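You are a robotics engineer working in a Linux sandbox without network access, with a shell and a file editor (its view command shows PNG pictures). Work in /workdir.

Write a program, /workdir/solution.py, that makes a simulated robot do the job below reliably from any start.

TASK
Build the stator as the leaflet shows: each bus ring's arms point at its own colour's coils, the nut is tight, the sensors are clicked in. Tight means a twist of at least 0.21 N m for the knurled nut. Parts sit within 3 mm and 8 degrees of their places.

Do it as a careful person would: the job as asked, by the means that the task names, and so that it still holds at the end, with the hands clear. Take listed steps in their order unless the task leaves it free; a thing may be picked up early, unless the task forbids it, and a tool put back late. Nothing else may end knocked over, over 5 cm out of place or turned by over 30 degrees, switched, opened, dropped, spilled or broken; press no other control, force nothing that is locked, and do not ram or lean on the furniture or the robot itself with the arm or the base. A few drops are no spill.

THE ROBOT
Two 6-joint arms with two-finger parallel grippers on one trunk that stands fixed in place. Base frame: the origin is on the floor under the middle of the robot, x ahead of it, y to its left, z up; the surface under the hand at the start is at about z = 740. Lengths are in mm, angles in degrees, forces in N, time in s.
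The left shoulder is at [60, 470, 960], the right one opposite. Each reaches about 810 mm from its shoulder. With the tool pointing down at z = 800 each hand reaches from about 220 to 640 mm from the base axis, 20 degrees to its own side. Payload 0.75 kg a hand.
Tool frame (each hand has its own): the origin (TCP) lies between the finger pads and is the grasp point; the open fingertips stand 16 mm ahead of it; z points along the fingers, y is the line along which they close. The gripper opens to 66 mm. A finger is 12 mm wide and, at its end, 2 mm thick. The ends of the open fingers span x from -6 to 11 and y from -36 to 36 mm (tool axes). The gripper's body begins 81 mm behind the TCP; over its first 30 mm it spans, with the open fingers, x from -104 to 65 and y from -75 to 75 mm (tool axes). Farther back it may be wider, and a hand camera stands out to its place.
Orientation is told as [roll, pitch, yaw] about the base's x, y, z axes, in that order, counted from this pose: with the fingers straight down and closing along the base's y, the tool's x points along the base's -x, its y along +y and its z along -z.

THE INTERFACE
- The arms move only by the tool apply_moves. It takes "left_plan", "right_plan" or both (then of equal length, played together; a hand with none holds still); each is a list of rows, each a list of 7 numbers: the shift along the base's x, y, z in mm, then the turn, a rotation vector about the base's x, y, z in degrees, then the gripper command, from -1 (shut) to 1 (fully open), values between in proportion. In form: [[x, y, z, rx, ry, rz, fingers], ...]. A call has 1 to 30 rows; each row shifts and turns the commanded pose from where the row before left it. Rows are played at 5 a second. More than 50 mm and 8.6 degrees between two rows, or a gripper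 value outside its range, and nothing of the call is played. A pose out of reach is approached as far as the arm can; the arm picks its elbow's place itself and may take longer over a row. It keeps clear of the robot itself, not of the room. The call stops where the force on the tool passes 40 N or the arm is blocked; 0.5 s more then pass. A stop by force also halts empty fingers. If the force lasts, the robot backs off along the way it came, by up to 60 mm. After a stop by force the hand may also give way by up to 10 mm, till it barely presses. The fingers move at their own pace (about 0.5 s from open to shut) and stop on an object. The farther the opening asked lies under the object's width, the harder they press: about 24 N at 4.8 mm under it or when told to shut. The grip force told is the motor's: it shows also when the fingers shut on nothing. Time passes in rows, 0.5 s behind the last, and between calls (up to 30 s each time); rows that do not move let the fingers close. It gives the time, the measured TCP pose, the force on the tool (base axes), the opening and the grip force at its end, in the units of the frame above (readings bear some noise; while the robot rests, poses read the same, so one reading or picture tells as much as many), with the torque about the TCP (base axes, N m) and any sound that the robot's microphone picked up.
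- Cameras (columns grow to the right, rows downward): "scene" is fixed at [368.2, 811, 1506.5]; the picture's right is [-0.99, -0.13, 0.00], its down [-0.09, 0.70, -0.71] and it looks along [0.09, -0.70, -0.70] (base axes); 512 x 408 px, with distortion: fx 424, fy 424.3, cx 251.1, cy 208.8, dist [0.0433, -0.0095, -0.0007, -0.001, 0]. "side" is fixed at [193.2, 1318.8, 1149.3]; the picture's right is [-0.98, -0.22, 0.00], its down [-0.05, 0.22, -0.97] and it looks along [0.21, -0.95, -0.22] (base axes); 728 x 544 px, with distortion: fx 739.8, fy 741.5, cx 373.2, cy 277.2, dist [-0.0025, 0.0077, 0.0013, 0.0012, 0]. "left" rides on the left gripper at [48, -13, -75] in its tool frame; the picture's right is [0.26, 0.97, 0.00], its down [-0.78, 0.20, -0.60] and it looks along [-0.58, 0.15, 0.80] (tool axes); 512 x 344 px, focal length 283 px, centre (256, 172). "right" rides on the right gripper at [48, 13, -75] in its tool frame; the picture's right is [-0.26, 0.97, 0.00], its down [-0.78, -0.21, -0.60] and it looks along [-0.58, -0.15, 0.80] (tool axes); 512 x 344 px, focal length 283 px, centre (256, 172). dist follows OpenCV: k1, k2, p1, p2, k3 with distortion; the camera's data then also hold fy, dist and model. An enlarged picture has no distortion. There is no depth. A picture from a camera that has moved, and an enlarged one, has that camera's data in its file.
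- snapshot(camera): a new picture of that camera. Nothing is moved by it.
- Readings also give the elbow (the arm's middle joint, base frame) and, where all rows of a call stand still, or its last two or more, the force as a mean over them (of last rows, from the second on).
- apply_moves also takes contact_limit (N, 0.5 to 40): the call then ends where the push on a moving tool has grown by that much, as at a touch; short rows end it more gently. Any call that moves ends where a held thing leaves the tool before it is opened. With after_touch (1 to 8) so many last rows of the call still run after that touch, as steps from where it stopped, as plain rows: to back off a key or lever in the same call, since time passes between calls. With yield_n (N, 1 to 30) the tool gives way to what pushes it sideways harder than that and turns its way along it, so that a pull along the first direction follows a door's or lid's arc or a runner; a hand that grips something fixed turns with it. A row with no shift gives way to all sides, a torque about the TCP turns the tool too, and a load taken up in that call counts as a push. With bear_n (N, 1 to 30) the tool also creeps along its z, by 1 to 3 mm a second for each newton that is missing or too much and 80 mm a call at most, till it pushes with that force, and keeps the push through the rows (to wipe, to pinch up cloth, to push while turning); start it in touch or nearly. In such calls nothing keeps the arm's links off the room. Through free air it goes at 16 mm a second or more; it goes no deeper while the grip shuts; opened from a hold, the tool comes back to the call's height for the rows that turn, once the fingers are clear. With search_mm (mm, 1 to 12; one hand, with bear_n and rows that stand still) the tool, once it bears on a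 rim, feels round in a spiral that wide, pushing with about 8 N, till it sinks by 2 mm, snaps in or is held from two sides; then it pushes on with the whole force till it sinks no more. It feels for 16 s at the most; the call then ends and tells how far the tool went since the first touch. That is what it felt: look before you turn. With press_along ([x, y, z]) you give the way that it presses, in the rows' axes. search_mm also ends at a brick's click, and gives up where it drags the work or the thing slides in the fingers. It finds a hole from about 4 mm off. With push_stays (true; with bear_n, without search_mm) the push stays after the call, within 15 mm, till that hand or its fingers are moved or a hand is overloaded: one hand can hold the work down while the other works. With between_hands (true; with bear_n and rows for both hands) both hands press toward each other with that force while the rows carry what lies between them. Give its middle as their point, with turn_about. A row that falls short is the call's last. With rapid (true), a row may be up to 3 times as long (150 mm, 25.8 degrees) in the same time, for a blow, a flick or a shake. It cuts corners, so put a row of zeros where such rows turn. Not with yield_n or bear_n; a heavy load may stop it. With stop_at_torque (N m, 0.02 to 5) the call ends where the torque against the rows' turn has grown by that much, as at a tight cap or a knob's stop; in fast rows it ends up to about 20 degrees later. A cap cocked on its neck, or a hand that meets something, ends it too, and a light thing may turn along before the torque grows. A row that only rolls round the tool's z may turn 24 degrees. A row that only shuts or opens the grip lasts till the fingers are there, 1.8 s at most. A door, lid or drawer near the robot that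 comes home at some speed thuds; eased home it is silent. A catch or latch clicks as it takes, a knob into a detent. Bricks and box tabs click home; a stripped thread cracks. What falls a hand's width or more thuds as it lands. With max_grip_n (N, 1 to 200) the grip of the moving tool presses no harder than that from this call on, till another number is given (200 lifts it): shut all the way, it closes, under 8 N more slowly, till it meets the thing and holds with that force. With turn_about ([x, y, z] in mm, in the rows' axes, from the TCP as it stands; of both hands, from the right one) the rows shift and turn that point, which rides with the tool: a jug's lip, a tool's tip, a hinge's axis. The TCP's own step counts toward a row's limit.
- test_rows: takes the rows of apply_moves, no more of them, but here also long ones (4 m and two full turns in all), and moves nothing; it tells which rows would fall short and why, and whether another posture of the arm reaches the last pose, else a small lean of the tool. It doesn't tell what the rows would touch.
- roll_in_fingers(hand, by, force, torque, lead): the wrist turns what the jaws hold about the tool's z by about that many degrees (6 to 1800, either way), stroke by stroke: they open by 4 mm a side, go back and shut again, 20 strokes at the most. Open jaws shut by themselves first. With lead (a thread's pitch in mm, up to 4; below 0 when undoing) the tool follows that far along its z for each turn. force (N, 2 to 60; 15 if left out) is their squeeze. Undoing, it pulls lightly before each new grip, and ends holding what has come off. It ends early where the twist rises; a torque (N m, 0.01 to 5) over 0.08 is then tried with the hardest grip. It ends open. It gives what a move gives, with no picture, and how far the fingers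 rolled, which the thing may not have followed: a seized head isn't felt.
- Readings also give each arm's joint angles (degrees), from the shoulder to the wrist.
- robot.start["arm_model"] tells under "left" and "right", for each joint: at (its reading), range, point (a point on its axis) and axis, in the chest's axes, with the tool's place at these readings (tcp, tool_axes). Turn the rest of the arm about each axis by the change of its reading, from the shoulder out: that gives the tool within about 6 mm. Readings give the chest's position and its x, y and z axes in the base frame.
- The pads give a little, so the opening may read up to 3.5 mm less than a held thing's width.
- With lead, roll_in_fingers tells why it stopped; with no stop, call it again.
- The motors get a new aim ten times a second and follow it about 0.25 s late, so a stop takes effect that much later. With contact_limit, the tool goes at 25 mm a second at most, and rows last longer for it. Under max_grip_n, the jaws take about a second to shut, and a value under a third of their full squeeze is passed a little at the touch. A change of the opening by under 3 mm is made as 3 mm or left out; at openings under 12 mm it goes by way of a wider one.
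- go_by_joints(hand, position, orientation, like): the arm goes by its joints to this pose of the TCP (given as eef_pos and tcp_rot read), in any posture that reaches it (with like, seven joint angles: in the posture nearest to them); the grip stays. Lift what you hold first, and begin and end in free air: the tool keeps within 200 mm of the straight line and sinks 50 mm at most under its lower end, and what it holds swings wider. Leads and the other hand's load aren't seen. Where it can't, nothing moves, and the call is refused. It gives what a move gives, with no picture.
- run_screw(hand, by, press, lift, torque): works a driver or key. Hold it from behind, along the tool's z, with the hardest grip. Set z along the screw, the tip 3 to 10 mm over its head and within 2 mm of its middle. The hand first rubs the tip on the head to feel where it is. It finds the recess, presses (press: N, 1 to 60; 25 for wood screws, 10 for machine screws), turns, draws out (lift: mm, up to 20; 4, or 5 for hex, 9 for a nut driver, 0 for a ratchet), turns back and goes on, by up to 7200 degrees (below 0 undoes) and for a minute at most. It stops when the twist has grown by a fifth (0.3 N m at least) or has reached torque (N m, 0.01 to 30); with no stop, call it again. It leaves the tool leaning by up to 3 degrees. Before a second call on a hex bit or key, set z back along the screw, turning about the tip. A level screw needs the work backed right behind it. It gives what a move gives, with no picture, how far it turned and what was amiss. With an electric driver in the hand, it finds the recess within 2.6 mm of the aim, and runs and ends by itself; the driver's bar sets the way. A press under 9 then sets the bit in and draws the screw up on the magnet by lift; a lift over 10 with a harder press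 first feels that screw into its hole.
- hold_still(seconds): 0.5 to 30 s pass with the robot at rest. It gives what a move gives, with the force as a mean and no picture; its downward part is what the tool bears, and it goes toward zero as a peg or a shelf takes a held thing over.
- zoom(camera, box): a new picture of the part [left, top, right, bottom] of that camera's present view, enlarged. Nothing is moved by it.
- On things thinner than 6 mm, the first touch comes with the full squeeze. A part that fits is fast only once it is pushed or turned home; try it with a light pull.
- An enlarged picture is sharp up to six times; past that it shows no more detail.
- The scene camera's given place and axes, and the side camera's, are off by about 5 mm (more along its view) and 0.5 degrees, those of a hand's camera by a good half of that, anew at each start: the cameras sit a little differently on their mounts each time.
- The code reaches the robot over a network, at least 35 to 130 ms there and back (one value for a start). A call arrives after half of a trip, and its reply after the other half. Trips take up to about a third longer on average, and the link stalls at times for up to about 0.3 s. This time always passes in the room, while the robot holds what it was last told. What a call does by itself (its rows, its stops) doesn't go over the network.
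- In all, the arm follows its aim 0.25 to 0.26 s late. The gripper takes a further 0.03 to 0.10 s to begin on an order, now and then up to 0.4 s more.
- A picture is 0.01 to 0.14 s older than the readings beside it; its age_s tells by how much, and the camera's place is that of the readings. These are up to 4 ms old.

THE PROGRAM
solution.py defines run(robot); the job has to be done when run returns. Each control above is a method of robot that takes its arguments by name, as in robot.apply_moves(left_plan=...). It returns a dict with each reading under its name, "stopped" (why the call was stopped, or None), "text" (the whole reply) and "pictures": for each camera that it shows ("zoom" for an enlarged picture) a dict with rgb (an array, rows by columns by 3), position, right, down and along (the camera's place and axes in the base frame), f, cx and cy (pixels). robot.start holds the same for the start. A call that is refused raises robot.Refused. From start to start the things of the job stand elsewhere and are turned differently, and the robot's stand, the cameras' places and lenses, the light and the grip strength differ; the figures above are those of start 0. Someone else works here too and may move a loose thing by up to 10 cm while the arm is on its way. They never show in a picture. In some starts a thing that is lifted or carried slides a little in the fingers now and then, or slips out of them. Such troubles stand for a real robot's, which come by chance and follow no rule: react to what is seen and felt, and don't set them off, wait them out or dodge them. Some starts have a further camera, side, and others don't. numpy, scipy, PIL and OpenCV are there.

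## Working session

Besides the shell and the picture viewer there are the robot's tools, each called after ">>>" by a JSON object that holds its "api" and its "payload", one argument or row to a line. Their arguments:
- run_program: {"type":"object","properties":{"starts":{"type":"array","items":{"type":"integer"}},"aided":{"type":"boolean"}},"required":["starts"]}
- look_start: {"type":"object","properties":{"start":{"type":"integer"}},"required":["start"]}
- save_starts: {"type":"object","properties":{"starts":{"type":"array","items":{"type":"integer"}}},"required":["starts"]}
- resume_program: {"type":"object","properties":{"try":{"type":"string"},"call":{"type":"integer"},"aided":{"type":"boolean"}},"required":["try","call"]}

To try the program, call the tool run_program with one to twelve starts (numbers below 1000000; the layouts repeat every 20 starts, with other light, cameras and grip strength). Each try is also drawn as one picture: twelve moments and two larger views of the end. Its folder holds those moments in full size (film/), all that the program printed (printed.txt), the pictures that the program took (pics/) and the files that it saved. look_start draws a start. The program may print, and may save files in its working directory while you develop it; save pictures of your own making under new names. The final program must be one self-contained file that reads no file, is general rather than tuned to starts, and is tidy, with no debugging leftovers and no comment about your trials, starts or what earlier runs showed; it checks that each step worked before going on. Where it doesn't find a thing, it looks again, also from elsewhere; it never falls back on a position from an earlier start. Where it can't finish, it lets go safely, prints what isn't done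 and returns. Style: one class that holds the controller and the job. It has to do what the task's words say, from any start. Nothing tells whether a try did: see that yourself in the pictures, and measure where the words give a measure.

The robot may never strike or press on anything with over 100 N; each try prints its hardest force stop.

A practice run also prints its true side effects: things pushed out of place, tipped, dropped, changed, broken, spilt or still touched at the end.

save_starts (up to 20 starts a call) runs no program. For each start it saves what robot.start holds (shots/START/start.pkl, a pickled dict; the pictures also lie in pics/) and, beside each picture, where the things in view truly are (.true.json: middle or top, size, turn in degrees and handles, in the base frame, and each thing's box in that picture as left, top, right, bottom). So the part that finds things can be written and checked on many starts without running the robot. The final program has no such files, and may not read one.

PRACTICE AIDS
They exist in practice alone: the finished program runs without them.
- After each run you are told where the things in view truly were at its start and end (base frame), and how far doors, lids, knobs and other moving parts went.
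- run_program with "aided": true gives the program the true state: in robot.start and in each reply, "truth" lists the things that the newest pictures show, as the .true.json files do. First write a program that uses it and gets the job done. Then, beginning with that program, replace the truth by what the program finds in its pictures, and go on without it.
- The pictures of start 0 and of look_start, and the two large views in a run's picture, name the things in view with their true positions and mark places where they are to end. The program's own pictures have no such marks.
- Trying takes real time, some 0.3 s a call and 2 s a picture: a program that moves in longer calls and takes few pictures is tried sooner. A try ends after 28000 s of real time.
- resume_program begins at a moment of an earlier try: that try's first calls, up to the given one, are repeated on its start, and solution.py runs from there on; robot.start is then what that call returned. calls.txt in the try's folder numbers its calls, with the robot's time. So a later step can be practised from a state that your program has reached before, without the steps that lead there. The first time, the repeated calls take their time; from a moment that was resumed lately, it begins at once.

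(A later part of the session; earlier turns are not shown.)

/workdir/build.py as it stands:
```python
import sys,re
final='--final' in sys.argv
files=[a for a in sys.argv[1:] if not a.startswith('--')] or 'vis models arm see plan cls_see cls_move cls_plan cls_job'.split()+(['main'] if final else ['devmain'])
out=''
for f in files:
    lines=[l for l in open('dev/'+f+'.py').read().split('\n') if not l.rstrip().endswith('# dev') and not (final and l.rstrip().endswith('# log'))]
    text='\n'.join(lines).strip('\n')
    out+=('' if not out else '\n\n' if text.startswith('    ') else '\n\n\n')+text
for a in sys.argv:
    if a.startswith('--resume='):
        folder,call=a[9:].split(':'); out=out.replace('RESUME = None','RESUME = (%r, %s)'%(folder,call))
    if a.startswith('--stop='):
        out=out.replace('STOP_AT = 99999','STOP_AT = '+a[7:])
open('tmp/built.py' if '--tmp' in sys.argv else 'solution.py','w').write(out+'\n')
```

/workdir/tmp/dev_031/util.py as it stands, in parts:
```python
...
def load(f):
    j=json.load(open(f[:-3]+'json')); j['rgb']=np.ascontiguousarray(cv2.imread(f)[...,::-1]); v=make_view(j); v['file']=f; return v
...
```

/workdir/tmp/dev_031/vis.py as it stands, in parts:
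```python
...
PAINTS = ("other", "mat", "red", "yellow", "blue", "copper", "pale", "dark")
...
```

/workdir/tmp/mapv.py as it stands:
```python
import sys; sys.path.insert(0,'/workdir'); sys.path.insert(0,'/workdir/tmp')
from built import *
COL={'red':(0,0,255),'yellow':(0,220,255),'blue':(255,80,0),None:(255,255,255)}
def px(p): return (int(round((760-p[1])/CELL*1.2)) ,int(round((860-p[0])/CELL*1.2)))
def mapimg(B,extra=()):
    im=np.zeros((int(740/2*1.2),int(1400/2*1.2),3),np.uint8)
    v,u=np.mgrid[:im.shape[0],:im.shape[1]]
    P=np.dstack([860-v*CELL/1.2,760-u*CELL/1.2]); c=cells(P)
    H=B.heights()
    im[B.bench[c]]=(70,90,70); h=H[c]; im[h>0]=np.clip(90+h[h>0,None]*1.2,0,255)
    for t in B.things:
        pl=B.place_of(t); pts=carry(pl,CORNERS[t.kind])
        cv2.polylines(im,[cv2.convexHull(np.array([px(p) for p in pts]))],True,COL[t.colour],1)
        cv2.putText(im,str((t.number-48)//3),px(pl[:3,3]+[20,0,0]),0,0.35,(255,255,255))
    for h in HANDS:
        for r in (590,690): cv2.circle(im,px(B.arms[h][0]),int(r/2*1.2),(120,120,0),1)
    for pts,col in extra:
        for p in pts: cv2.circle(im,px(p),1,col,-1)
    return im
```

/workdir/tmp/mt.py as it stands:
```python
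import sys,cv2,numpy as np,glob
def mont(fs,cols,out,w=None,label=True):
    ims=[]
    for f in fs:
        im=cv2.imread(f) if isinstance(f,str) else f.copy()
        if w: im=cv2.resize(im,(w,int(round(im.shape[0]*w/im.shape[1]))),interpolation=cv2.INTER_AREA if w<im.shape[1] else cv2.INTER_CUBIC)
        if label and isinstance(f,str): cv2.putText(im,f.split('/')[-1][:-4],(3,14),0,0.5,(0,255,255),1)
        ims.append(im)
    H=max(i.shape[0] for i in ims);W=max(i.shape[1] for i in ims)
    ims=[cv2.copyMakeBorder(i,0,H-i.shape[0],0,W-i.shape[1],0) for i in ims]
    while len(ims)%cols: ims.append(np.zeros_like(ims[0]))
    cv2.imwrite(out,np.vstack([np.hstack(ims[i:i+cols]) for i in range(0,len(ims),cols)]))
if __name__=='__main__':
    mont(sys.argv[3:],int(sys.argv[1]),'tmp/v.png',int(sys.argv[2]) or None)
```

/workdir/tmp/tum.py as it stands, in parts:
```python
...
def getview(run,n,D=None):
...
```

View /workdir/runs/031_start83/film.png

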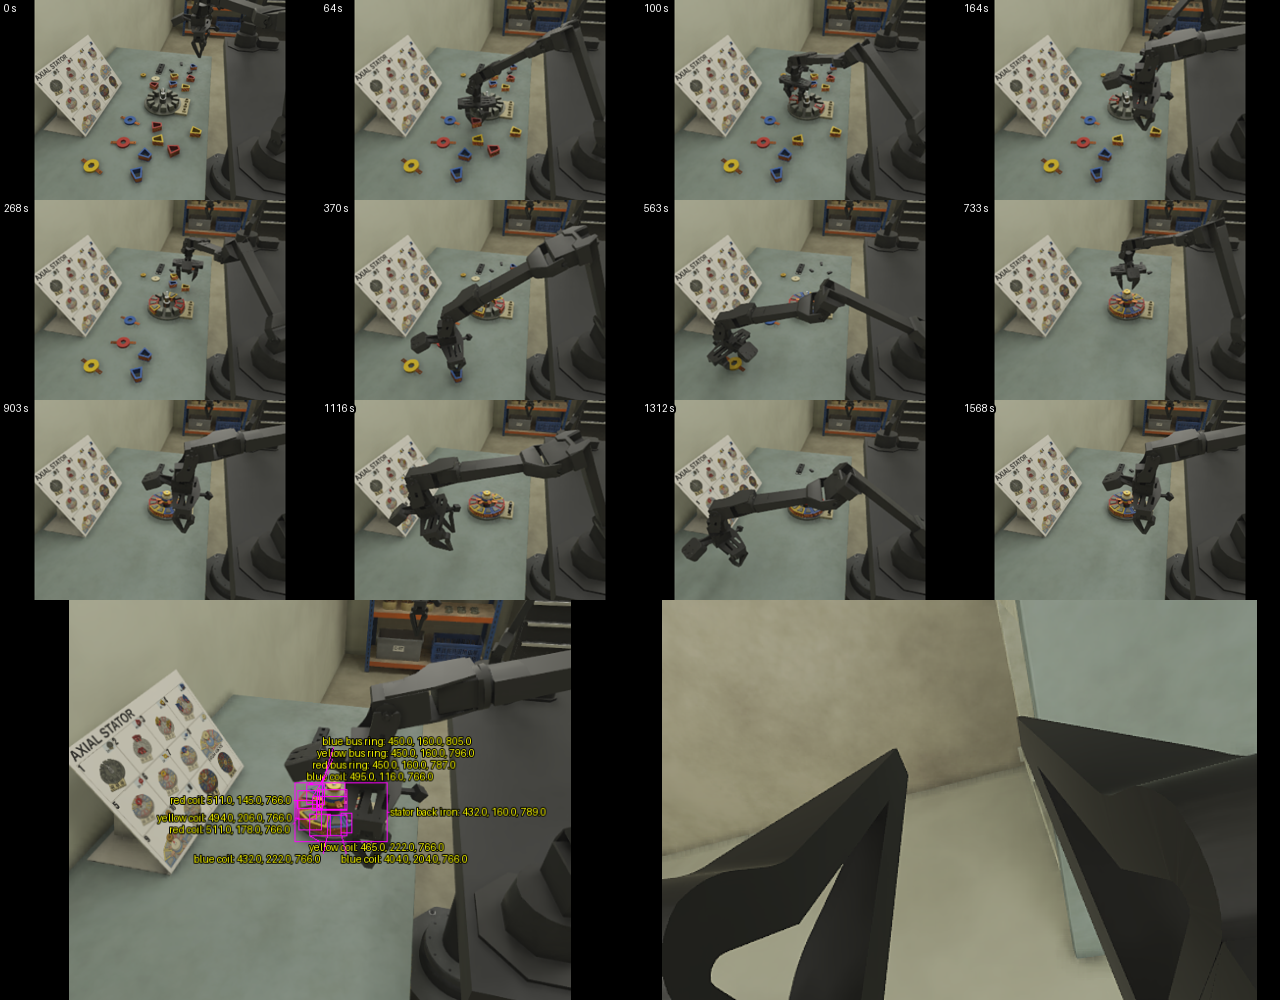

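```bash
cd /workdir; sed -n '533,$p' runs/031_start83/out.txt | cut -c1-190 | head -150; cat tmp/pv.py
```

```text
1029.1     seated 102 sensor#21 0.80 71 [-0.1 -0.3  0.5 -0.4 -0.4  0.2] 0.71
1029.1 call 649
1032.7     discover 103 [244. 266.] sensor dark 0.38 sensor dark 0.27 tumbled [244. 296. 764.] up [ 0.1 -0.9 -0.5]
1032.7     discover 103 [245. 234.] sensor dark 0.37
1032.7     discover 103 [239. 306.] sensor dark 0.45
1032.7   view 103 left tip [285.5 339.1 939.1] seen 3 missing []
1038.6   view 104 left tip [243.4 281.9 807. ] seen 1 missing [('sensor', None)]
1038.6     discover 104 [243. 281.] sensor dark -0.30 sensor dark -0.00 tumbled [236. 244. 756.] up [ 0.6 -0.8 -0.2]
1038.6 call 653
1044.8     discover 105 [594. 303.] sensor dark 0.23 sensor dark 0.49 tumbled [588. 297. 774.] up [ 0.3 -0.  -0.9]
1044.8   view 105 left tip [243.5 287.1 938.4] seen 1 missing []
1051.0   view 106 left tip [588.5 301.7 818.7] seen 0 missing [('sensor', None)]
1051.0     discover 106 [589. 302.] sensor dark -0.48 sensor dark -0.55 tumbled [585. 299. 745.] up [ 0.9 -0.   0.3]
1051.0 call 657
1056.4     discover 107 [654. 544.] sensor dark 0.20 sensor dark 0.47 tumbled [659. 538. 774.] up [ 0.3 -0.5 -0.8]
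1056.4   view 107 left tip [483.7 224.9 945.3] seen 1 missing []
1064.4   view 108 left tip [623.5 520.7 809.1] seen 0 missing [('sensor', None)]
1064.4     discover 108 [650. 536.] sensor dark -0.48 sensor dark -0.55 tumbled [667. 531. 775.] up [ 0.3 -0.1 -1. ]
1064.4 call 661
1072.0     discover 109 [479. 759.] sensor dark 0.12 sensor dark 0.09 tumbled [479. 769. 745.] up [ 1.  -0.   0.1]
1072.0     discover 109 [719. 726.] sensor dark 0.11 sensor dark 0.39 tumbled [707. 723. 746.] up [ 0.8 -0.3  0.5]
1072.0   view 109 left tip [480.2 468.9 938.8] seen 0 missing []
1081.3   view 110 left tip [692.  726.7 805.8] seen 0 missing [('sensor', None)]
1081.3     discover 110 [720. 728.] sensor dark -0.48 sensor dark -0.39 tumbled [733. 735. 748.] up [ 0.9 -0.4  0.2]
1081.3 call 665
1090.4     discover 111 [785. 906.] sensor None 0.00 sensor dark 0.51 tumbled [790. 899. 775.] up [ 0.3 -0.2 -0.9]
1090.4   view 111 left tip [483.6 714.8 940.6] seen 0 missing []
1094.8     discover 112 [385. 771.] sensor dark -0.25 sensor dark -0.13 tumbled [383. 762. 752.] up [ 0.9  0.5 -0.1]
1094.8     discover 112 [633. 895.] sensor None 0.00 sensor dark 0.48 tumbled [640. 892. 772.] up [ 0.3 -0.6 -0.7]
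1094.8   view 112 left tip [467.5 580.1 939.3] seen 0 missing []
1102.2     discover 113 [530. 772.] sensor dark -0.06 sensor dark -0.01 tumbled [527. 759. 760.] up [ 0.8 -0.6 -0.3]
1102.2     discover 113 [800. 684.] sensor dark 0.18 sensor dark 0.57 tumbled [786. 684. 748.] up [0.3 0.9 0.4]
1102.2   view 113 left tip [465.7 578.6 939.4] seen 0 missing []
1110.3   view 114 left tip [765.6 660.9 795.2] seen 0 missing [('sensor', None)]
1110.3     discover 114 [801. 684.] sensor dark -0.44 sensor dark -0.48 tumbled [804. 693. 743.] up [ 0.  -0.5  0.9]
1110.3 call 673
1116.1     discover 115 [338. 767.] sensor dark -0.28 sensor dark -0.19 tumbled [333. 742. 772.] up [ 0.6  0.2 -0.8]
1116.1     discover 115 [635. 898.] sensor None 0.00 sensor dark 0.52 tumbled [619. 882. 748.] up [0.3 0.9 0.4]
1116.1   view 115 left tip [466.1 579.5 939.1] seen 0 missing []
1123.2     discover 116 [598. 774.] sensor dark -0.01 sensor dark 0.24 tumbled [594. 769. 747.] up [-0.1  0.9  0.3]
1123.2     discover 116 [870. 703.] sensor dark 0.00 sensor dark 0.43 tumbled [859. 695. 775.] up [ 0.3 -0.1 -0.9]
1123.2   view 116 left tip [533.9 597.3 940.9] seen 0 missing []
1123.2 call 677
1130.6   view 117 left tip [480.8 470.5 939.6] seen 0 missing [('sensor', None)]
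1134.3     discover 118 [460. 768.] sensor dark -0.06 sensor dark 0.17 tumbled [481. 750. 770.] up [ 0.4  0.6 -0.7]
1134.3     discover 118 [722. 665.] sensor dark 0.16 sensor dark 0.50 tumbled [730. 658. 775.] up [ 0.3 -0.3 -0.9]
1134.3   view 118 left tip [389.1 558.4 937.7] seen 0 missing []
1143.2   view 119 left tip [698.6 649.5 812.3] seen 0 missing [('sensor', None)]
1143.2     discover 119 [725. 663.] sensor dark -0.48 sensor dark -0.55 tumbled [701. 670. 745.] up [ 1.  -0.   0.3]
1143.2 call 683
1153.4     discover 120 [365. 771.] sensor dark -0.29 sensor dark -0.14 tumbled [372. 752. 745.] up [ 0.7 -0.2  0.6]
1153.4     discover 120 [634. 899.] sensor None 0.00 sensor dark 0.53 tumbled [650. 907. 775.] up [ 0.3  0.3 -0.9]
1153.4   view 120 left tip [464.9 580.2 940.1] seen 0 missing []
1159.5     discover 121 [530. 772.] sensor dark -0.01 sensor dark -0.03 tumbled [546. 756. 765.] up [ 0.7  0.6 -0.5]
1159.5     discover 121 [801. 683.] sensor dark 0.20 sensor dark 0.48 tumbled [799. 676. 774.] up [ 0.3  0.4 -0.9]
1159.5   view 121 left tip [465.5 577.5 940.8] seen 0 missing []
1166.9   view 122 left tip [770.1 659.6 802.6] seen 0 missing [('sensor', None)]
1166.9     discover 122 [806. 681.] sensor dark -0.46 sensor dark -0.48 tumbled [811. 713. 773.] up [ 0.5 -0.1 -0.9]
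1166.9 call 689
1172.7     discover 123 [387. 771.] sensor dark -0.25 sensor dark -0.16 tumbled [364. 776. 754.] up [ 0.9 -0.4 -0.2]
1172.7     discover 123 [633. 897.] sensor None 0.00 sensor dark 0.49 tumbled [639. 892. 775.] up [ 0.3 -0.2 -0.9]
1172.7   view 123 left tip [465.5 579.7 940.6] seen 0 missing []
1179.0     discover 124 [591. 774.] sensor dark -0.07 sensor dark 0.18 tumbled [594. 765. 748.] up [0.5 0.8 0.3]
1179.0     discover 124 [867. 702.] sensor dark 0.18 sensor dark 0.40 tumbled [859. 701. 755.] up [ 0.3  0.9 -0.2]
1179.0   view 124 left tip [533.4 596.6 939.6] seen 0 missing []
1179.0 call 693
1187.4   view 125 left tip [480.1 470.  939.6] seen 0 missing [('sensor', None)]
1191.1     discover 126 [463. 768.] sensor dark -0.08 sensor dark 0.15 tumbled [483. 750. 770.] up [ 0.5  0.6 -0.7]
1191.1     discover 126 [725. 664.] sensor dark 0.16 sensor dark 0.54 tumbled [733. 657. 775.] up [ 0.3 -0.2 -0.9]
1191.1   view 126 left tip [389.4 558.1 939.2] seen 0 missing []
1199.2   view 127 left tip [702.7 644.9 809.2] seen 0 missing [('sensor', None)]
1199.2     discover 127 [729. 662.] sensor dark -0.48 sensor dark -0.55 tumbled [746. 666. 752.] up [ 0.6  0.8 -0.1]
1199.2 call 699
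1208.3   view 128 left tip [550.2 470.9 942.7] seen 0 missing [('sensor', None)]
1211.7     discover 129 [592. 774.] sensor dark -0.09 sensor dark 0.17 tumbled [593. 765. 748.] up [0.5 0.8 0.3]
1211.7     discover 129 [861. 698.] sensor dark 0.16 sensor dark 0.51 tumbled [868. 691. 775.] up [ 0.3 -0.1 -0.9]
1211.7   view 129 left tip [532.4 595.5 938.2] seen 0 missing []
1211.7 call 703
1218.4   view 130 left tip [480.4 471.  939.4] seen 0 missing [('sensor', None)]
1221.9     discover 131 [461. 768.] sensor dark -0.07 sensor dark 0.17 tumbled [480. 749. 772.] up [ 0.3  0.6 -0.7]
1221.9     discover 131 [726. 663.] sensor dark 0.16 sensor dark 0.41 tumbled [714. 667. 746.] up [ 0.9 -0.3  0.4]
1221.9   view 131 left tip [388.6 557.2 939.8] seen 0 missing []
1229.4   view 132 left tip [704.3 649.7 805.2] seen 0 missing [('sensor', None)]
1229.4     discover 132 [730. 666.] sensor dark -0.48 sensor dark -0.55 tumbled [724. 658. 748.] up [ 0.2 -1.   0. ]
1229.4 call 709
1237.0     discover 133 [339. 767.] sensor dark -0.31 sensor dark -0.10 tumbled [317. 774. 757.] up [ 0.9 -0.4 -0.3]
1237.0     discover 133 [633. 896.] sensor None 0.00 sensor dark 0.56 tumbled [650. 904. 773.] up [ 0.3 -0.5 -0.8]
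1237.0   view 133 left tip [466.2 579.7 940.5] seen 0 missing []
1242.6     discover 134 [529. 772.] sensor dark -0.06 sensor dark -0.04 tumbled [551. 755. 766.] up [ 0.6  0.6 -0.5]
1242.6     discover 134 [798. 684.] sensor dark 0.24 sensor dark 0.48 tumbled [805. 679. 775.] up [ 0.3  0.3 -0.9]
1242.6   view 134 left tip [465. 578. 940.] seen 0 missing []
1248.9   view 135 left tip [756.6 683.1 800.3] seen 0 missing [('sensor', None)]
1248.9     discover 135 [799. 685.] sensor dark -0.44 sensor dark -0.52 tumbled [829. 689. 743.] up [ 0.1 -0.3  1. ]
1248.9 call 715
1254.3     discover 136 [789. 907.] sensor None 0.00 sensor dark 0.46 tumbled [793. 900. 775.] up [ 0.3 -0.3 -0.9]
1254.3   view 136 left tip [484.5 713.4 941.4] seen 0 missing []
1257.5     discover 137 [598. 774.] sensor dark 0.03 sensor dark 0.27 tumbled [595. 773. 748.] up [ 0.5 -0.8  0.3]
1257.5     discover 137 [790. 451.] sensor dark -0.28 sensor dark -0.04 tumbled [799. 456. 760.] up [ 0.6 -0.8  0.2]
1257.5   view 137 left tip [534.7 596.6 941.7] seen 0 missing [('sensor', None)]
1264.1   view 138 left tip [548.9 470.4 937.3] seen 0 missing [('sensor', None)]
1266.8     discover 139 [644. 533.] sensor dark 0.20 sensor dark 0.51 tumbled [647. 526. 775.] up [ 0.3  0.3 -0.9]
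1266.8   view 139 left tip [481.5 224.3 939. ] seen 1 missing []
1271.6   view 140 left tip [639.1 521.2 812.8] seen 0 missing [('sensor', None)]
1271.6     discover 140 [647. 534.] sensor dark -0.48 sensor dark -0.55 tumbled [657. 530. 772.] up [ 0.6 -0.  -0.8]
1271.6 call 725
1277.3     discover 141 [474. 759.] sensor dark 0.14 sensor dark 0.06 tumbled [473. 768. 746.] up [ 1.  -0.1  0. ]
1277.3     discover 141 [483. 265.] sensor dark 0.11 sensor dark 0.12 tumbled [474. 269. 753.] up [ 0.3 -0.9  0.2]
1277.3     discover 141 [717. 729.] sensor dark 0.07 sensor dark 0.39 tumbled [731. 734. 762.] up [ 0.3 -0.9 -0.4]
1277.3   view 141 left tip [480.9 469.4 940.7] seen 1 missing []
1285.6   view 142 left tip [685.6 726.5 803.3] seen 0 missing [('sensor', None)]
1285.6     discover 142 [716. 727.] sensor dark -0.51 sensor dark -0.45 tumbled [740. 749. 771.] up [ 0.4  0.6 -0.7]
1285.6 call 729
1290.4     discover 143 [784. 903.] sensor None 0.00 sensor dark 0.47 tumbled [780. 894. 774.] up [ 0.3  0.  -0.9]
1290.4   view 143 left tip [484.5 714.9 940.6] seen 0 missing []
1294.5     discover 144 [378. 770.] sensor dark -0.25 sensor dark -0.05 tumbled [350. 758. 755.] up [ 0.9  0.4 -0.2]
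1294.5     discover 144 [632. 891.] sensor None 0.00 sensor dark 0.50 tumbled [638. 885. 775.] up [ 0.3 -0.2 -0.9]
1294.5   view 144 left tip [465.2 575.9 939.1] seen 0 missing []
1300.3     discover 145 [529. 772.] sensor dark -0.04 sensor dark -0.03 tumbled [526. 757. 763.] up [ 0.7 -0.6 -0.4]
1300.3     discover 145 [757. 448.] sensor dark -0.01 sensor dark 0.08 tumbled [741. 444. 742.] up [0.1 0.2 1. ]
1300.3   view 145 left tip [466.2 579.  939.6] seen 0 missing [('sensor', None)]
1306.0     discover 146 [242. 291.] sensor dark 0.12 sensor dark 0.16 tumbled [241. 303. 745.] up [0.9 0.1 0.4]
1306.0     discover 146 [609. 591.] sensor dark 0.18 sensor dark 0.54 tumbled [610. 584. 775.] up [ 0.3 -0.3 -0.9]
1306.0   view 146 left tip [312.7 402.8 939.2] seen 0 missing []
1311.8   view 147 left tip [604.3 586.3 818.9] seen 0 missing [('sensor', None)]
1311.8     discover 147 [604. 588.] sensor dark -0.48 sensor dark -0.55 tumbled [604. 584. 748.] up [ 0.3 -0.9  0.3]
1311.8 call 739
1316.0   view 148 left tip [548.3 469.  941. ] seen 0 missing [('sensor', None)]
1319.8     discover 149 [532. 772.] sensor dark -0.02 sensor dark -0.02 tumbled [531. 761. 758.] up [ 0.8 -0.6 -0.3]
1319.8     discover 149 [754. 449.] sensor dark 0.01 sensor dark 0.07 tumbled [748. 443. 741.] up [-0.1  0.1  1. ]
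1319.8   view 149 left tip [465.8 578.5 938.9] seen 0 missing [('sensor', None)]
1325.5     discover 150 [398. 772.] sensor dark -0.21 sensor dark -0.13 tumbled [428. 756. 763.] up [ 0.8 -0.4 -0.5]
1325.5     discover 150 [634. 897.] sensor None 0.00 sensor dark 0.48 tumbled [640. 892. 775.] up [ 0.3 -0.2 -0.9]
1325.5   view 150 left tip [466.3 579.3 941.6] seen 0 missing []
1333.2     discover 151 [608. 683.] sensor dark 0.17 sensor dark 0.41 tumbled [614. 679. 773.] up [ 0.3  0.5 -0.8]
1333.2   view 151 left tip [530.5 340.6 939.8] seen 0 missing []
1337.8   view 152 left tip [614.3 674.2 815. ] seen 0 missing [('sensor', None)]
1337.8     discover 152 [614. 690.] sensor dark -0.48 sensor dark -0.56 tumbled [621. 696. 746.] up [ 0.5 -0.5  0.7]
1337.8 call 749
1343.3     discover 153 [289. 762.] sensor dark -0.12 sensor dark 0.40 tumbled [297. 742. 771.] up [ 0.6 -0.4 -0.7]
1343.3   view 153 left tip [465.4 578.9 939.9] seen 2 missing []
1348.2   view 154 left tip [296.7 757.9 804.3] seen 0 missing [('sensor', None)]
1348.2     discover 154 [283. 758.] sensor dark -0.28 sensor dark -0.04 tumbled [275. 759. 775.] up [-0.1  0.1 -1. ]
1348.2 call 753
1353.4   view 155 left tip [311.2 536.9 939.6] seen 0 missing [('sensor', None)]
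1357.0     discover 156 [579. 777.] sensor None 0.00 sensor dark 0.16 tumbled [586. 783. 772.] up [ 0.3  0.5 -0.8]
1357.0     discover 156 [302. 774.] sensor dark -0.38 sensor dark -0.06 tumbled [297. 754. 744.] up [0.8 0.  0.6]
1357.0   view 156 left tip [284.7 600.  938.6] seen 0 missing [('sensor', None)]
1363.7     discover 157 [283. 899.] sensor None 0.00 sensor dark 0.52 tumbled [290. 906. 774.] up [ 0.3  0.4 -0.9]
1363.7   view 157 left tip [389.3 557.8 939.5] seen 0 missing []
1367.9     discover 158 [586. 570.] sensor dark 0.14 sensor dark 0.44 tumbled [578. 550. 774.] up [ 0.3 -0.  -0.9]
import sys
from tum import *
# pv.py cols run:n run:n ...
mont([picfile(a.split(':')[0],int(a.split(':')[1])) for a in sys.argv[2:]],int(sys.argv[1]),'tmp/v.png')
```

```bash
cd /workdir; cat tmp/tum.py; python3 tmp/pv.py 2 031_start83:3 031_start83:5 031_start83:7 031_start83:105 031_start83:111 031_start83:89; tail -5 runs/031_start83/out.txt | cut -c1-200
```

```text
from mapv import *
import glob,json,time
from mt import mont
def picfile(run,n):
    return sorted((f for f in glob.glob(f'runs/{run}/pics/*.png') if not f.split('/')[-1].startswith('000')),key=lambda f:int(f.split('/')[-1].split('_')[0]))[n-1]
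def getview(run,n,D=None):
    D=D or pickle.load(open(f'runs/{run}/log.pkl','rb'))
    e=[e for e in D['log'] if e['what']=='view' and e['n']==n][0]
    B=revive(run,min(D['moments']))
    f=picfile(run,n); j=json.load(open(f[:-3]+'json')); j['rgb']=np.ascontiguousarray(cv2.imread(f)[...,::-1]); v=make_view(j)
    v.update(hand=e['hand'],opening=e['opening'],seen=[],n=n,joints=B.joints[e['hand']])
    for hull in finger_hulls(v['opening']): v['free'][silhouette(v,carry(inv(e['mount']),hull),4)]=0
    v['paint']=paint(v,e['mat']); B.camera=lambda view,errors=None:e['camera']; B.reply={'clock':0}
    B.things=[];B.held=None
    for k,c,p,seen,seat,held in e['things']:
        if held: continue
        t=B.add_thing(k,c,p,None)
        if k=='stator': B.stator=t
        if seat: t.seat=inv(B.place_of(B.stator))@p
    return B,v
def show(B,v,kind,places,k=4,half=55):
    cam=B.camera(v); c=project(v,carry(inv(cam)@places[0],MIDDLES[kind]))
    half=int(np.clip(42*v['f']/np.linalg.norm(places[0][:3,3]-cam[:3,3]),20,120)); k=150/half
    M=np.array([[k,0,150-k*c[0]],[0,k,150-k*c[1]]]); im=cv2.warpAffine(np.clip(v['rgb'][...,::-1]*1.3,0,255).astype(np.uint8),M,(300,300),flags=cv2.INTER_CUBIC)
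    for pl in places:
        fr=inv(cam)@pl; p,a=edge_points(v,SHAPES[kind],fr,spacing=1.5)
        for u in project(v,carry(fr,p)): cv2.circle(im,tuple(np.round(M@np.r_[u,1]).astype(int).tolist()),0,(0,255,0),-1)
    return im
if __name__=='__main__':
    ims=[]
    for run,n,kind,spot in [('024_start38',48,'coil',(396,609)),('024_start38',50,'coil',(394,608)),('024_start38',109,'coil',(396,611)),('024_start38',110,'coil',(398,617)),
                       ('024_start33',101,'sensor',(550,-184)),('024_start33',102,'sensor',(548,-183)),('024_start33',101,'sensor',(561,-53)),('024_start33',90,'sensor',(637,-112))]:
        B,v=getview(run,n); spot=np.r_[spot,750.]
        t0=time.time(); a=B.best_pose(v,kind,spot,RESTS[kind]); b=B.tumbled_pose(v,kind,spot)
        print(run,n,'usual %.2f tumbled %.2f'%(a[0],b[0]),b[1],carry(b[2],MIDDLES[kind]),'up',b[2][2,:3].round(2).tolist(),'low %.1f'%(carry(b[2],CORNERS[kind])[:,2].min()-TABLE),'%.1fs'%(time.time()-t0))
        ims.append(show(B,v,kind,[b[2]]))
    mont(ims,4,'tmp/v.png')
1555.3   view 193 left tip [311.6 536.9 938.8] seen 0 missing []
1560.2   view 194 left tip [652.2 632.9 817.9] seen 0 missing [('sensor', None)]
1560.2     discover 194 [665. 641.] sensor dark -0.48 sensor dark -0.55 tumbled [671. 641. 773.] up [ 0.2  0.5 -0.8]
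Not fitted: 1 x sensor
END seated 19 pics 194 cpu 380
```

View /workdir/tmp/v.png

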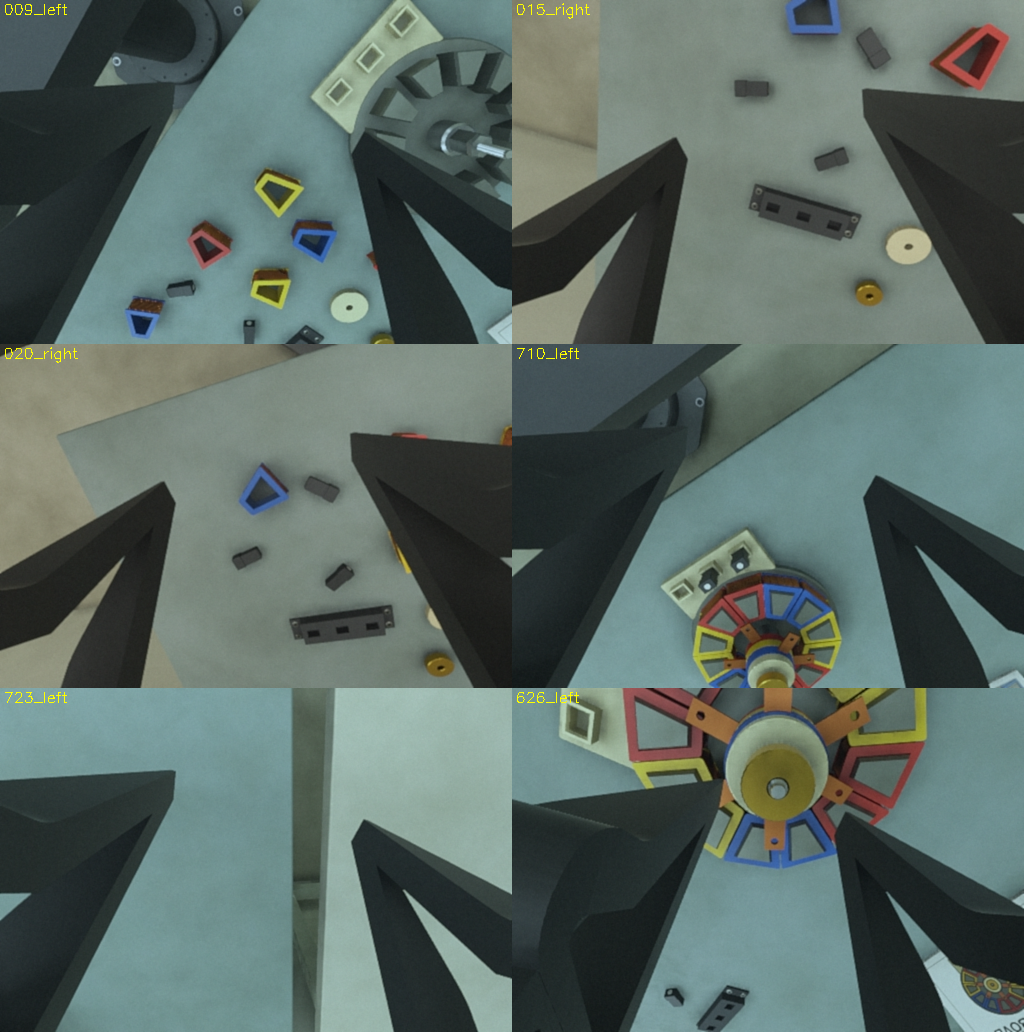

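```bash
cd /workdir; python3 build.py --tmp; grep "mount" runs/031_start83/out.txt; cat > tmp/q1.py <<'E'
from tum import *
run='031_start83'
D=pickle.load(open(f'runs/{run}/log.pkl','rb'))
prev=None
for e in D['log']:
    if e['what']=='view':
        s=[(k,p[:3,3].round().tolist(),seen) for k,c,p,seen,seat,held in e['things'] if k in('sensor','holder') and not seat]
        if prev is None or len(s)!=len(prev) or e['n']<9: print(e['n'],e['hand'],s)
        prev=s
        if e['n']>103: break
ims=[]
for n in (105,111,107,5):
    B,v=getview(run,n,D)
    im=v['rgb'][...,::-1].copy(); im[v['free']==0]//=2; im[(v['free']>0)&(v['paint']==PAINTS.index('dark'))]=(0,0,255)
    ims.append(im)
mont(ims,2,'tmp/v.png')
E
python3 tmp/q1.py
```

```text
  26.1     mount left [(0.81, [-3.4, -3.3, 3.0]), (0.77, [-3.3, -3.4, 2.8]), (0.77, [-3.3, -3.3, 2.7]), (0.76, [-3.3, -3.3, 2.7])]
  26.1     mount right [(0.91, [-0.2, -1.1, 1.9]), (0.9, [-0.2, -1.1, 1.8]), (0.89, [-0.2, -1.1, 1.9]), (0.9, [-0.2, -1.1, 1.8])]
1 left [('sensor', [602.0, -138.0, 745.0], True)]
2 left [('sensor', [601.0, -137.0, 745.0], False)]
3 left [('sensor', [600.0, -142.0, 745.0], True), ('sensor', [526.0, -197.0, 745.0], True)]
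4 left [('sensor', [599.0, -144.0, 745.0], False), ('sensor', [525.0, -198.0, 745.0], False)]
5 right [('sensor', [519.0, -201.0, 745.0], True), ('holder', [579.0, -193.0, 740.0], True)]
6 right [('sensor', [517.0, -202.0, 745.0], False), ('holder', [577.0, -194.0, 740.0], False), ('sensor', [383.0, -207.0, 745.0], True)]
7 right [('sensor', [514.0, -202.0, 745.0], True), ('holder', [574.0, -195.0, 740.0], True), ('sensor', [379.0, -206.0, 745.0], True), ('sensor', [453.0, -274.0, 745.0], True)]
8 right [('sensor', [514.0, -202.0, 745.0], False), ('holder', [574.0, -195.0, 740.0], False), ('sensor', [379.0, -206.0, 745.0], False), ('sensor', [453.0, -274.0, 745.0], False)]
82 left [('sensor', [510.0, -204.0, 745.0], False), ('holder', [570.0, -197.0, 740.0], False), ('sensor', [376.0, -207.0, 745.0], False), ('sensor', [449.0, -276.0, 745.0], False), ('sensor', [253.0, 104.0, 745.0], True)]
89 left [('holder', [570.0, -197.0, 740.0], True), ('sensor', [376.0, -207.0, 745.0], False), ('sensor', [449.0, -276.0, 745.0], False), ('sensor', [253.0, 103.0, 745.0], False)]
92 right [('holder', [570.0, -197.0, 740.0], False), ('sensor', [376.0, -207.0, 745.0], False), ('sensor', [449.0, -275.0, 745.0], False)]
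97 left [('holder', [570.0, -197.0, 740.0], False), ('sensor', [449.0, -276.0, 745.0], False)]
102 left [('holder', [570.0, -197.0, 740.0], False)]
103 left [('holder', [570.0, -197.0, 740.0], False), ('sensor', [243.0, 298.0, 747.0], True)]
104 left [('holder', [570.0, -197.0, 740.0], False)]
```

View /workdir/tmp/v.png

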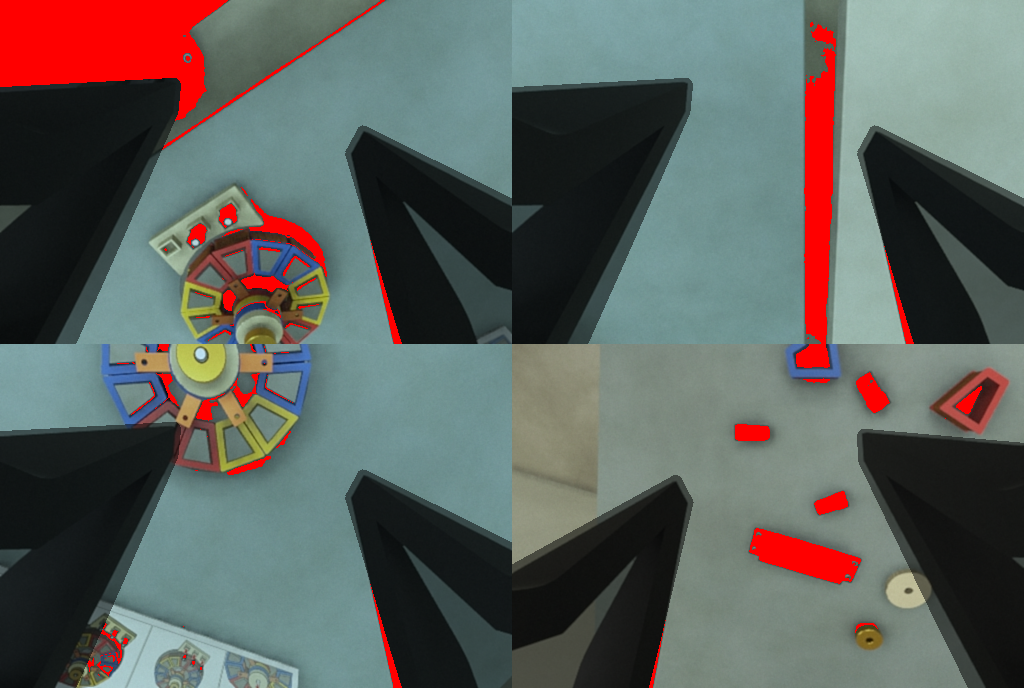

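```bash
cd /workdir; grep -B14 -A14 "TROUBLE" runs/031_start81/out.txt | cut -c1-200; echo ======; grep -B14 -A14 "TROUBLE" runs/031_start86/out.txt | cut -c1-200; echo =====; grep -B10 -A14 "TROUBLE" runs/031_start88/out.txt | cut -c1-200; echo; grep -B8 -A6 "TROUBLE" runs/031_start83/out.txt | cut -c1-200
```

```text
1067.8     sight 103 stator#0 0.58 1164 [ 0.1 -0.2  0.3  0.2 -0.1 -0. ] 5
1067.8   view 103 left tip [332.6 135.2 809.7] seen 1 missing [('sensor', None)]
1067.8     seated 103 sensor#23 0.81 66 [ 0.1 -0.   0.8 -0.  -0.3 -0.4] 0.75
1067.8 call 695
1067.8 HOP sensor#22 [ 370. -299.  747.] right cost 2.40 grasp 22 11.4 25.4 tilt 38 -> (array([400.,   0., 740.]), 'up 1.0')
1084.9     sight 104 sensor#22 0.40 78 [ 1.8 -0.5  0.1 -0.7  2.2 -0.4] 3
1084.9   view 104 right tip [ 422.6 -298.6  781.9] seen 1 missing []
1084.9     discover 104 [ 387. -297.] sensor dark 0.37 sensor dark 0.45 tumbled [ 386. -297.  773.] up [ 0.5 -0.1 -0.9]
1084.9     sight 104 sensor#24 0.90 50 [-0.4  0.2  5.2 -0.  -0.  -0.1] 1
1084.9 call 698
1084.9 HOP sensor#24 [ 384. -298.  768.] left cost inf grasp 0 15.8 29.8 tilt 157 -> ('seat', array([112.,  40.,  13.]))
1091.9     discover 105 [ 386. -299.] sensor dark 0.73
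1091.9   view 105 right tip [ 375.6 -297.4  812.4] seen 1 missing []
1091.9     discover 105 [ 376. -300.] sensor dark 0.73
1091.9   TROUBLE there is no way to take the sensor
1096.7     pocket 106 -36 0.79 {'mat': 0.71, 'dark': 0.29}
1096.7     pocket 106 0 0.81 {'mat': 0.67, 'dark': 0.33}
1096.7     pocket 106 36 0.66 {'mat': 1.0}
1096.7   view 106 right tip [ 310.5 -401.1  939.2] seen 2 missing []
1096.7 call 704
1096.7 HOP sensor#25 [ 405. -297.  745.] right cost 3.15 grasp 49 15.8 29.8 tilt 0 -> (array([ 403., -280.,  745.]), 'up 0.0')
1111.4     sight 107 sensor#25 0.72 104 [ 0.4 -1.   1.  -0.8 -1.   0.7] 7
1111.4   view 107 right tip [ 378.  -295.8  788.2] seen 1 missing []
1115.8     shut right sensor#25 15.8 14.8 [ 2.1 -1.1 -1.  -0.1  0.4 -0. ]
1122.8     grip 108 sensor#25 0.66 72 [-2.9  0.6 -2.5  2.   6.5 -1.8]
1122.8   view 108 right tip [ 427.8 -280.6  767.4] seen 1 missing []
1125.4     down sensor#25 1 [ 1.1  0.2  1.3  0.2 -0.4 -0. ]
1129.2 call 718
1129.2 HOP sensor#25 [ 405. -280.  745.] right cost 2.13 grasp 52 15.8 29.8 tilt 30 -> (array([320., -40., 740.]), 'up 1.0')
======
1000.9     seated 109 nut#25 0.66 94 [ 0.2  0.1  1.8 -0.1  0.4  0.1] 0.90
1000.9 call 670
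1000.9 HOP sensor#13 [ 355. -260.  745.] right cost 2.11 grasp 52 15.8 29.8 tilt 30 -> (array([320., -40., 740.]), 'up 1.0')
1016.4     sight 110 sensor#13 0.66 108 [ 0.7  0.5 -1.   0.8 -1.2  1.4] 17
1016.4   view 110 right tip [ 378.3 -218.4  785.7] seen 1 missing []
1016.4     discover 110 [ 364. -245.] sensor dark 0.63
1020.0     shut right sensor#13 15.8 14.9 [ 0.3 -1.2 -1.4  0.1 -0.2  0. ]
1025.2     grip 111 sensor#13 0.76 56 [-3.4  0.9  2.9 -0.2 -5.9 -1.2]
1025.2   view 111 right tip [320.8 -41.5 786. ] seen 2 missing []
1028.0     down sensor#13 1 [-0.4  0.8  3.3  0.1  0.   0.2]
1030.9 call 684
1030.9 HOP sensor#13 [320. -39. 740.] left cost 0.00 grasp 16 15.8 29.8 tilt 0 -> ('seat', array([112., -40.,  13.]))
1040.3     sight 112 stator#0 0.60 838 [ 1.7 -0.2 -0.1  0.3 -0.4  0.1] 12
1040.3   view 112 left tip [318.1 -33.7 803.4] seen 2 missing []
1046.2   TROUBLE the fingers did not get round the part
1050.8   view 113 left tip [303.7  46.9 938.8] seen 2 missing []
1050.8 call 697
1050.8 HOP sensor#13 [320. -40. 740.] left cost 0.10 grasp 27 11.4 25.4 tilt 0 -> ('seat', array([112., -40.,  13.]))
1057.2   view 114 left tip [320.7 -39.2 806.5] seen 2 missing []
1061.6     shut left sensor#13 11.4 10.8 [ 0.1  2.  -1.6 -0.3 -0.2 -0.1]
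1065.2     grip 115 sensor#13 0.61 44 [ 0.5 -0.1 -0.4  0.  -0.4  1. ]
1065.2     sight 115 stator#0 0.66 843 [-0.1  0.5  1.6  0.2  0.4  0. ] 17
1065.2   view 115 left tip [300.2 121.2 801.3] seen 2 missing []
1067.2     aligned sensor#13 [-0.8  0.5 -0.8  0.2  0.1  0.2]
1068.2     press 21.0 5 0 -6.4 [-1.9  0.8 -6.4  0.3  0.4  0.2] [-1.2, -0.7, 3.5]
1069.2     press 10.8 3 0.0 1.5 [-1.1  0.3  1.5  0.3  0.2  0.3] [-2.8, 2.4, 20.5]
1070.1   EXTRA {'heard': 'snap'}
1070.1     press 10.8 8 0.0 0.4 [-1.1  0.5  0.4  0.   0.1  0.1] [-3.2, 3.5, 19.6]
1073.3     sight 116 stator#0 0.63 926 [ 0.2 -0.3  0.1 -0.   0.2  0.1] 4
=====
 751.4     seated 91 washer#5 0.80 150 [ 0.1 -0.6  0.5  0.  -0.1 -0.1] 0.72
 751.4 call 488
 751.4 HOP nut#19 [ 598. -190.  740.] right cost 1.28 grasp 61 32 46 tilt 10 -> (array([380.,   0., 740.]), 'up 1.0')
 761.5     sight 92 sensor#18 0.41 109 [ 2.6  0.7 -1.6  1.5  0.4  0.4] 13
 761.5     sight 92 nut#19 0.71 82 [ 0.2  0.1  0.4  1.5  1.1 -0.4] 13
 761.5   view 92 right tip [ 596.  -190.2  792.6] seen 2 missing []
 765.2     shut right nut#19 32 30.6 [-0.3 -0.2 -2.2 -0.2 -0.   0.1]
 770.0     grip 93 nut#19 0.67 91 [-3.   2.3 -0.9  3.2  7.5  0.4]
 770.0     sight 93 stator#0 0.63 472 [ 0.2  0.9  0.8  0.2  0.2 -0. ] 5
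 770.0   view 93 right tip [379.6  -2.7 768.1] seen 2 missing []
 770.0   TROUBLE the part has shifted in the fingers
 771.5 call 498
 773.1     grip 94 nut#19 0.83 111 [ 2.2 -2.3  5.  -4.  -6.6 -0.1]
 773.1     sight 94 stator#0 0.63 198 [-0.4  0.7  0.2  0.1  0.2 -0.1] 2
 773.1   view 94 right tip [404.8 -26.7 772.1] seen 2 missing []
 775.9     down nut#19 1 [-0.5  0.6  1.2  0.  -0.1  0.4]
 779.0 call 505
 779.0 HOP nut#19 [399. -21. 740.] right cost 1.06 grasp 5 32 46 tilt 0 -> (array([380.,   0., 740.]), 'up 1.0')
 787.7     sight 95 nut#19 0.71 94 [-0.1 -2.6  0.4 -0.2  0.4 -0.7] 2
 787.7   view 95 right tip [398.5 -20.7 791.6] seen 1 missing []
 791.3     shut right nut#19 32 31.0 [ 1.   0.6 -0.  -0.4  0.6 -0.3]
 793.6     grip 96 nut#19 0.83 96 [ 0.2  1.1  0.9 -1.6 -1.2 -0. ]
 793.6   view 96 right tip [377.9   4.1 769.9] seen 1 missing []
 796.2     down nut#19 1 [-0.3 -1.3  1.4 -0.2  0.1  0. ]
 799.3 call 519

 527.7     sight 62 stator#7 0.56 2039 [-0.  -0.   0.1  0.  -0.  -0. ] 0
 527.7   view 62 left tip [451.7 171.3 824.3] seen 1 missing [('ring', 'red')]
 527.7     seated 62 red ring#15 0.71 227 [ 0.  -0.3  0.4  0.2 -0.2 -0. ] 0.77
 527.7 call 356
 527.7 HOP yellow ring#17 [642. 563. 740.] left cost 0.32 grasp 5 52 66 tilt 0 -> ('seat', array([ 0.,  0., 52.]))
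 539.6     sight 63 yellow ring#17 0.83 227 [ 0.5 -0.3 -0.1  0.1  0.1 -0. ] 0
 539.6   view 63 left tip [643.7 562.1 783.7] seen 1 missing []
 543.5     shut left yellow ring#17 52 0.0 [ 5.6 -2.6 -6.6  0.1  0.7  0. ]
 543.5   TROUBLE the grip missed
 552.1     discover 64 [636. 553.] coil yellow 0.19 ring yellow 0.81
 552.1   view 64 left tip [466.6 578.  940.1] seen 1 missing []
 552.1 call 366
 552.1 HOP yellow ring#25 [636. 552. 740.] left cost 0.02 grasp 5 52 66 tilt 0 -> ('seat', array([ 0.,  0., 52.]))
 559.3     sight 65 yellow ring#25 0.83 225 [-0.8 -0.4  0.2  0.2  0.2  0.1] 1
 559.3   view 65 left tip [638.6 552.1 785.1] seen 1 missing []
```

```bash
cd /workdir; cat > tmp/mv.py <<'E'
import sys,pickle,numpy as np
np.set_printoptions(precision=1,suppress=True,linewidth=220)
D=pickle.load(open(f'runs/{sys.argv[1]}/log.pkl','rb')); a,b=map(float,sys.argv[2:4])
for e in D['log']:
    if e['what']=='move' and a<=e['t']<=b: print('%.1f'%e['t'],e['hand'],'miss',e['miss'],'aim-q',e['seen'].round(2),'run',np.sign(e['run']).astype(int),'q',e['q'].round(),'F',e['force'])
    if e['what']=='sight' and e.get('range',999)<200 and False: print(e)
E
python3 tmp/mv.py 031_start86 1039 1062; echo; python3 tmp/mv.py 031_start83 538 563; python3 tmp/pv.py 2 031_start86:112 031_start86:114 031_start81:104 031_start81:105 031_start83:82 031_start83:90
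```

```text
1040.3 left miss [-2.2  5.1 -4.1  0.1  0.4 -0. ] aim-q [-0.2  1.1 -3.9  0.5  1.5 -0.4] run [-1  1 -1  1  1  1] q [-62.  65.  39.  -0.  73.  -2.] F [-5.9, 13.7, 1.4]
1041.5 left miss [-1.1  3.7 -1.2 -0.1 -0.   0.1] aim-q [-0.2  1.2 -3.5 -0.1  1.4 -0.3] run [-1  1 -1 -1  1 -1] q [-63.  66.  39.  -0.  73.  -3.] F [-3.4, 7.4, 3.0]
1042.7 left miss [-3.3  5.4 -7.   0.7  0.7  0.2] aim-q [-0.2  0.7 -2.8  0.2  1.3 -0.3] run [-1  1 -1  0 -1  0] q [-63.  69.  39.  -1.  69.  -3.] F [-3.9, 7.0, 4.2]
1043.7 left miss [-2.8  5.6 -9.3  1.   0.5  0. ] aim-q [-0.1  0.2 -2.3  0.3  0.9 -0.2] run [-1  1 -1  1  1  1] q [-63.  70.  39.  -0.  69.  -3.] F [-2.4, 7.1, 2.2]
1044.6 left miss [-1.3  3.3 -1.4  0.3  0.1  0. ] aim-q [-0.2 -1.6 -2.4  0.3  0.9 -0.2] run [ 0 -1 -1  0  1  1] q [-63.  69.  39.  -0.  69.  -3.] F [1.6, -3.0, -6.3]
1045.4 left miss [-1.5  1.3 -3.9 -0.1  0.2  0.1] aim-q [-0.2  0.7 -2.6  0.1  1.6 -0.2] run [ 0  1 -1 -1  1  1] q [-63.  69.  39.  -1.  69.  -3.] F [0.6, -1.9, 3.1]
1046.2 left miss [-2.4  4.8 -6.3  0.8  0.4 -0.1] aim-q [-0.1  0.5 -2.7  0.4  1.3 -0.2] run [ 0  1 -1  1  1  1] q [-63.  70.  39.  -0.  70.  -3.] F [-7.0, 15.1, 1.9]
1048.3 left miss [-0.8  1.8 -2.9  0.4  0.2 -0. ] aim-q [-0.2 -1.9 -2.   0.4  1.1 -0.3] run [-1 -1 -1  0  1  0] q [-63.  66.  37.  -0.  75.  -3.] F [-0.2, -1.8, -5.5]
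1050.8 left miss [-0.4  0.6 -0.9  0.4  0.   0.5] aim-q [-0.1 -2.1 -1.2  0.3  0.5  0.2] run [-1 -1 -1  1  1  1] q [-65.  52.  40.  12. 100.  42.] F [3.3, -5.1, -3.7]
1057.2 left miss [ 0.5  1.5 -2.6  0.2 -0.2  0.1] aim-q [ 0.2  0.5 -1.9 -0.3  1.  -0.1] run [ 1  1 -1 -1 -1 -1] q [-62.  65.  39.  -0.  73. -91.] F [-0.5, 0.9, 3.5]
1058.9 left miss [-3.   2.8 -4.5  0.7  0.2 -0.2] aim-q [ 0.   0.4 -1.5 -0.3  0.8 -0.1] run [-1  1  1 -1 -1 -1] q [-62.  68.  41.  -0.  68. -93.] F [0.5, -0.6, 2.5]
1059.8 left miss [-1.6  0.3  1.   0.2  0.2  0.1] aim-q [ 0.4 -2.  -1.5 -0.2  0.4  0.1] run [ 1 -1 -1 -1  1  1] q [-62.  68.  40.  -1.  68. -93.] F [5.7, -10.4, -6.0]

539.6 left miss [ 1.3 -0.5 -2.5 -0.4  0.  -0.3] aim-q [-0.2 -1.1  0.8  0.2 -0.2 -0.8] run [ 1  1  1 -1 -1 -1] q [   7.   73.   26.    2.   79. -155.] F [4.2, 0.4, 1.5]
541.4 left miss [ 1.3 -0.7  0.3 -0.3  0.  -0.1] aim-q [-0.2 -0.9  0.9  0.3 -0.7 -0.7] run [ 0  1  1  1 -1 -1] q [   7.   77.   27.    2.   75. -156.] F [-3.0, 0.0, 3.0]
546.0 left miss [ 2.1 -0.3  4.3 -0.1 -0.5 -0.1] aim-q [-0.2 -2.5 -0.3  0.1  0.1 -0.4] run [ 0 -1 -1  0  1  0] q [   7.   73.   23.    2.   81. -156.] F [1.7, 0.5, -5.9]
552.1 left miss [ 1.1 -0.2  0.3  0.2 -0.1  0. ] aim-q [-0.2 -2.1  0.3 -0.   0.1  0. ] run [-1 -1  1  1  1  1] q [ 6. 36. 66. 14. 91. 31.] F [9.5, 1.6, -1.3]
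559.3 left miss [ 1.9  0.4 -1.4  0.  -0.4 -0. ] aim-q [-0.3 -0.7 -0.5  0.   0.1 -0.7] run [-1  1 -1 -1 -1 -1] q [   6.   70.   32.    2.   76. -157.] F [-16.6, -1.1, 1.2]
561.1 left miss [-0.7 -0.1 -0.8  0.1 -0.1  0.1] aim-q [-0.1 -0.3 -0.6  0.   0.4 -0.4] run [ 1  1  1  1 -1 -1] q [   6.   74.   34.    2.   71. -157.] F [-5.3, -1.4, 5.2]
```

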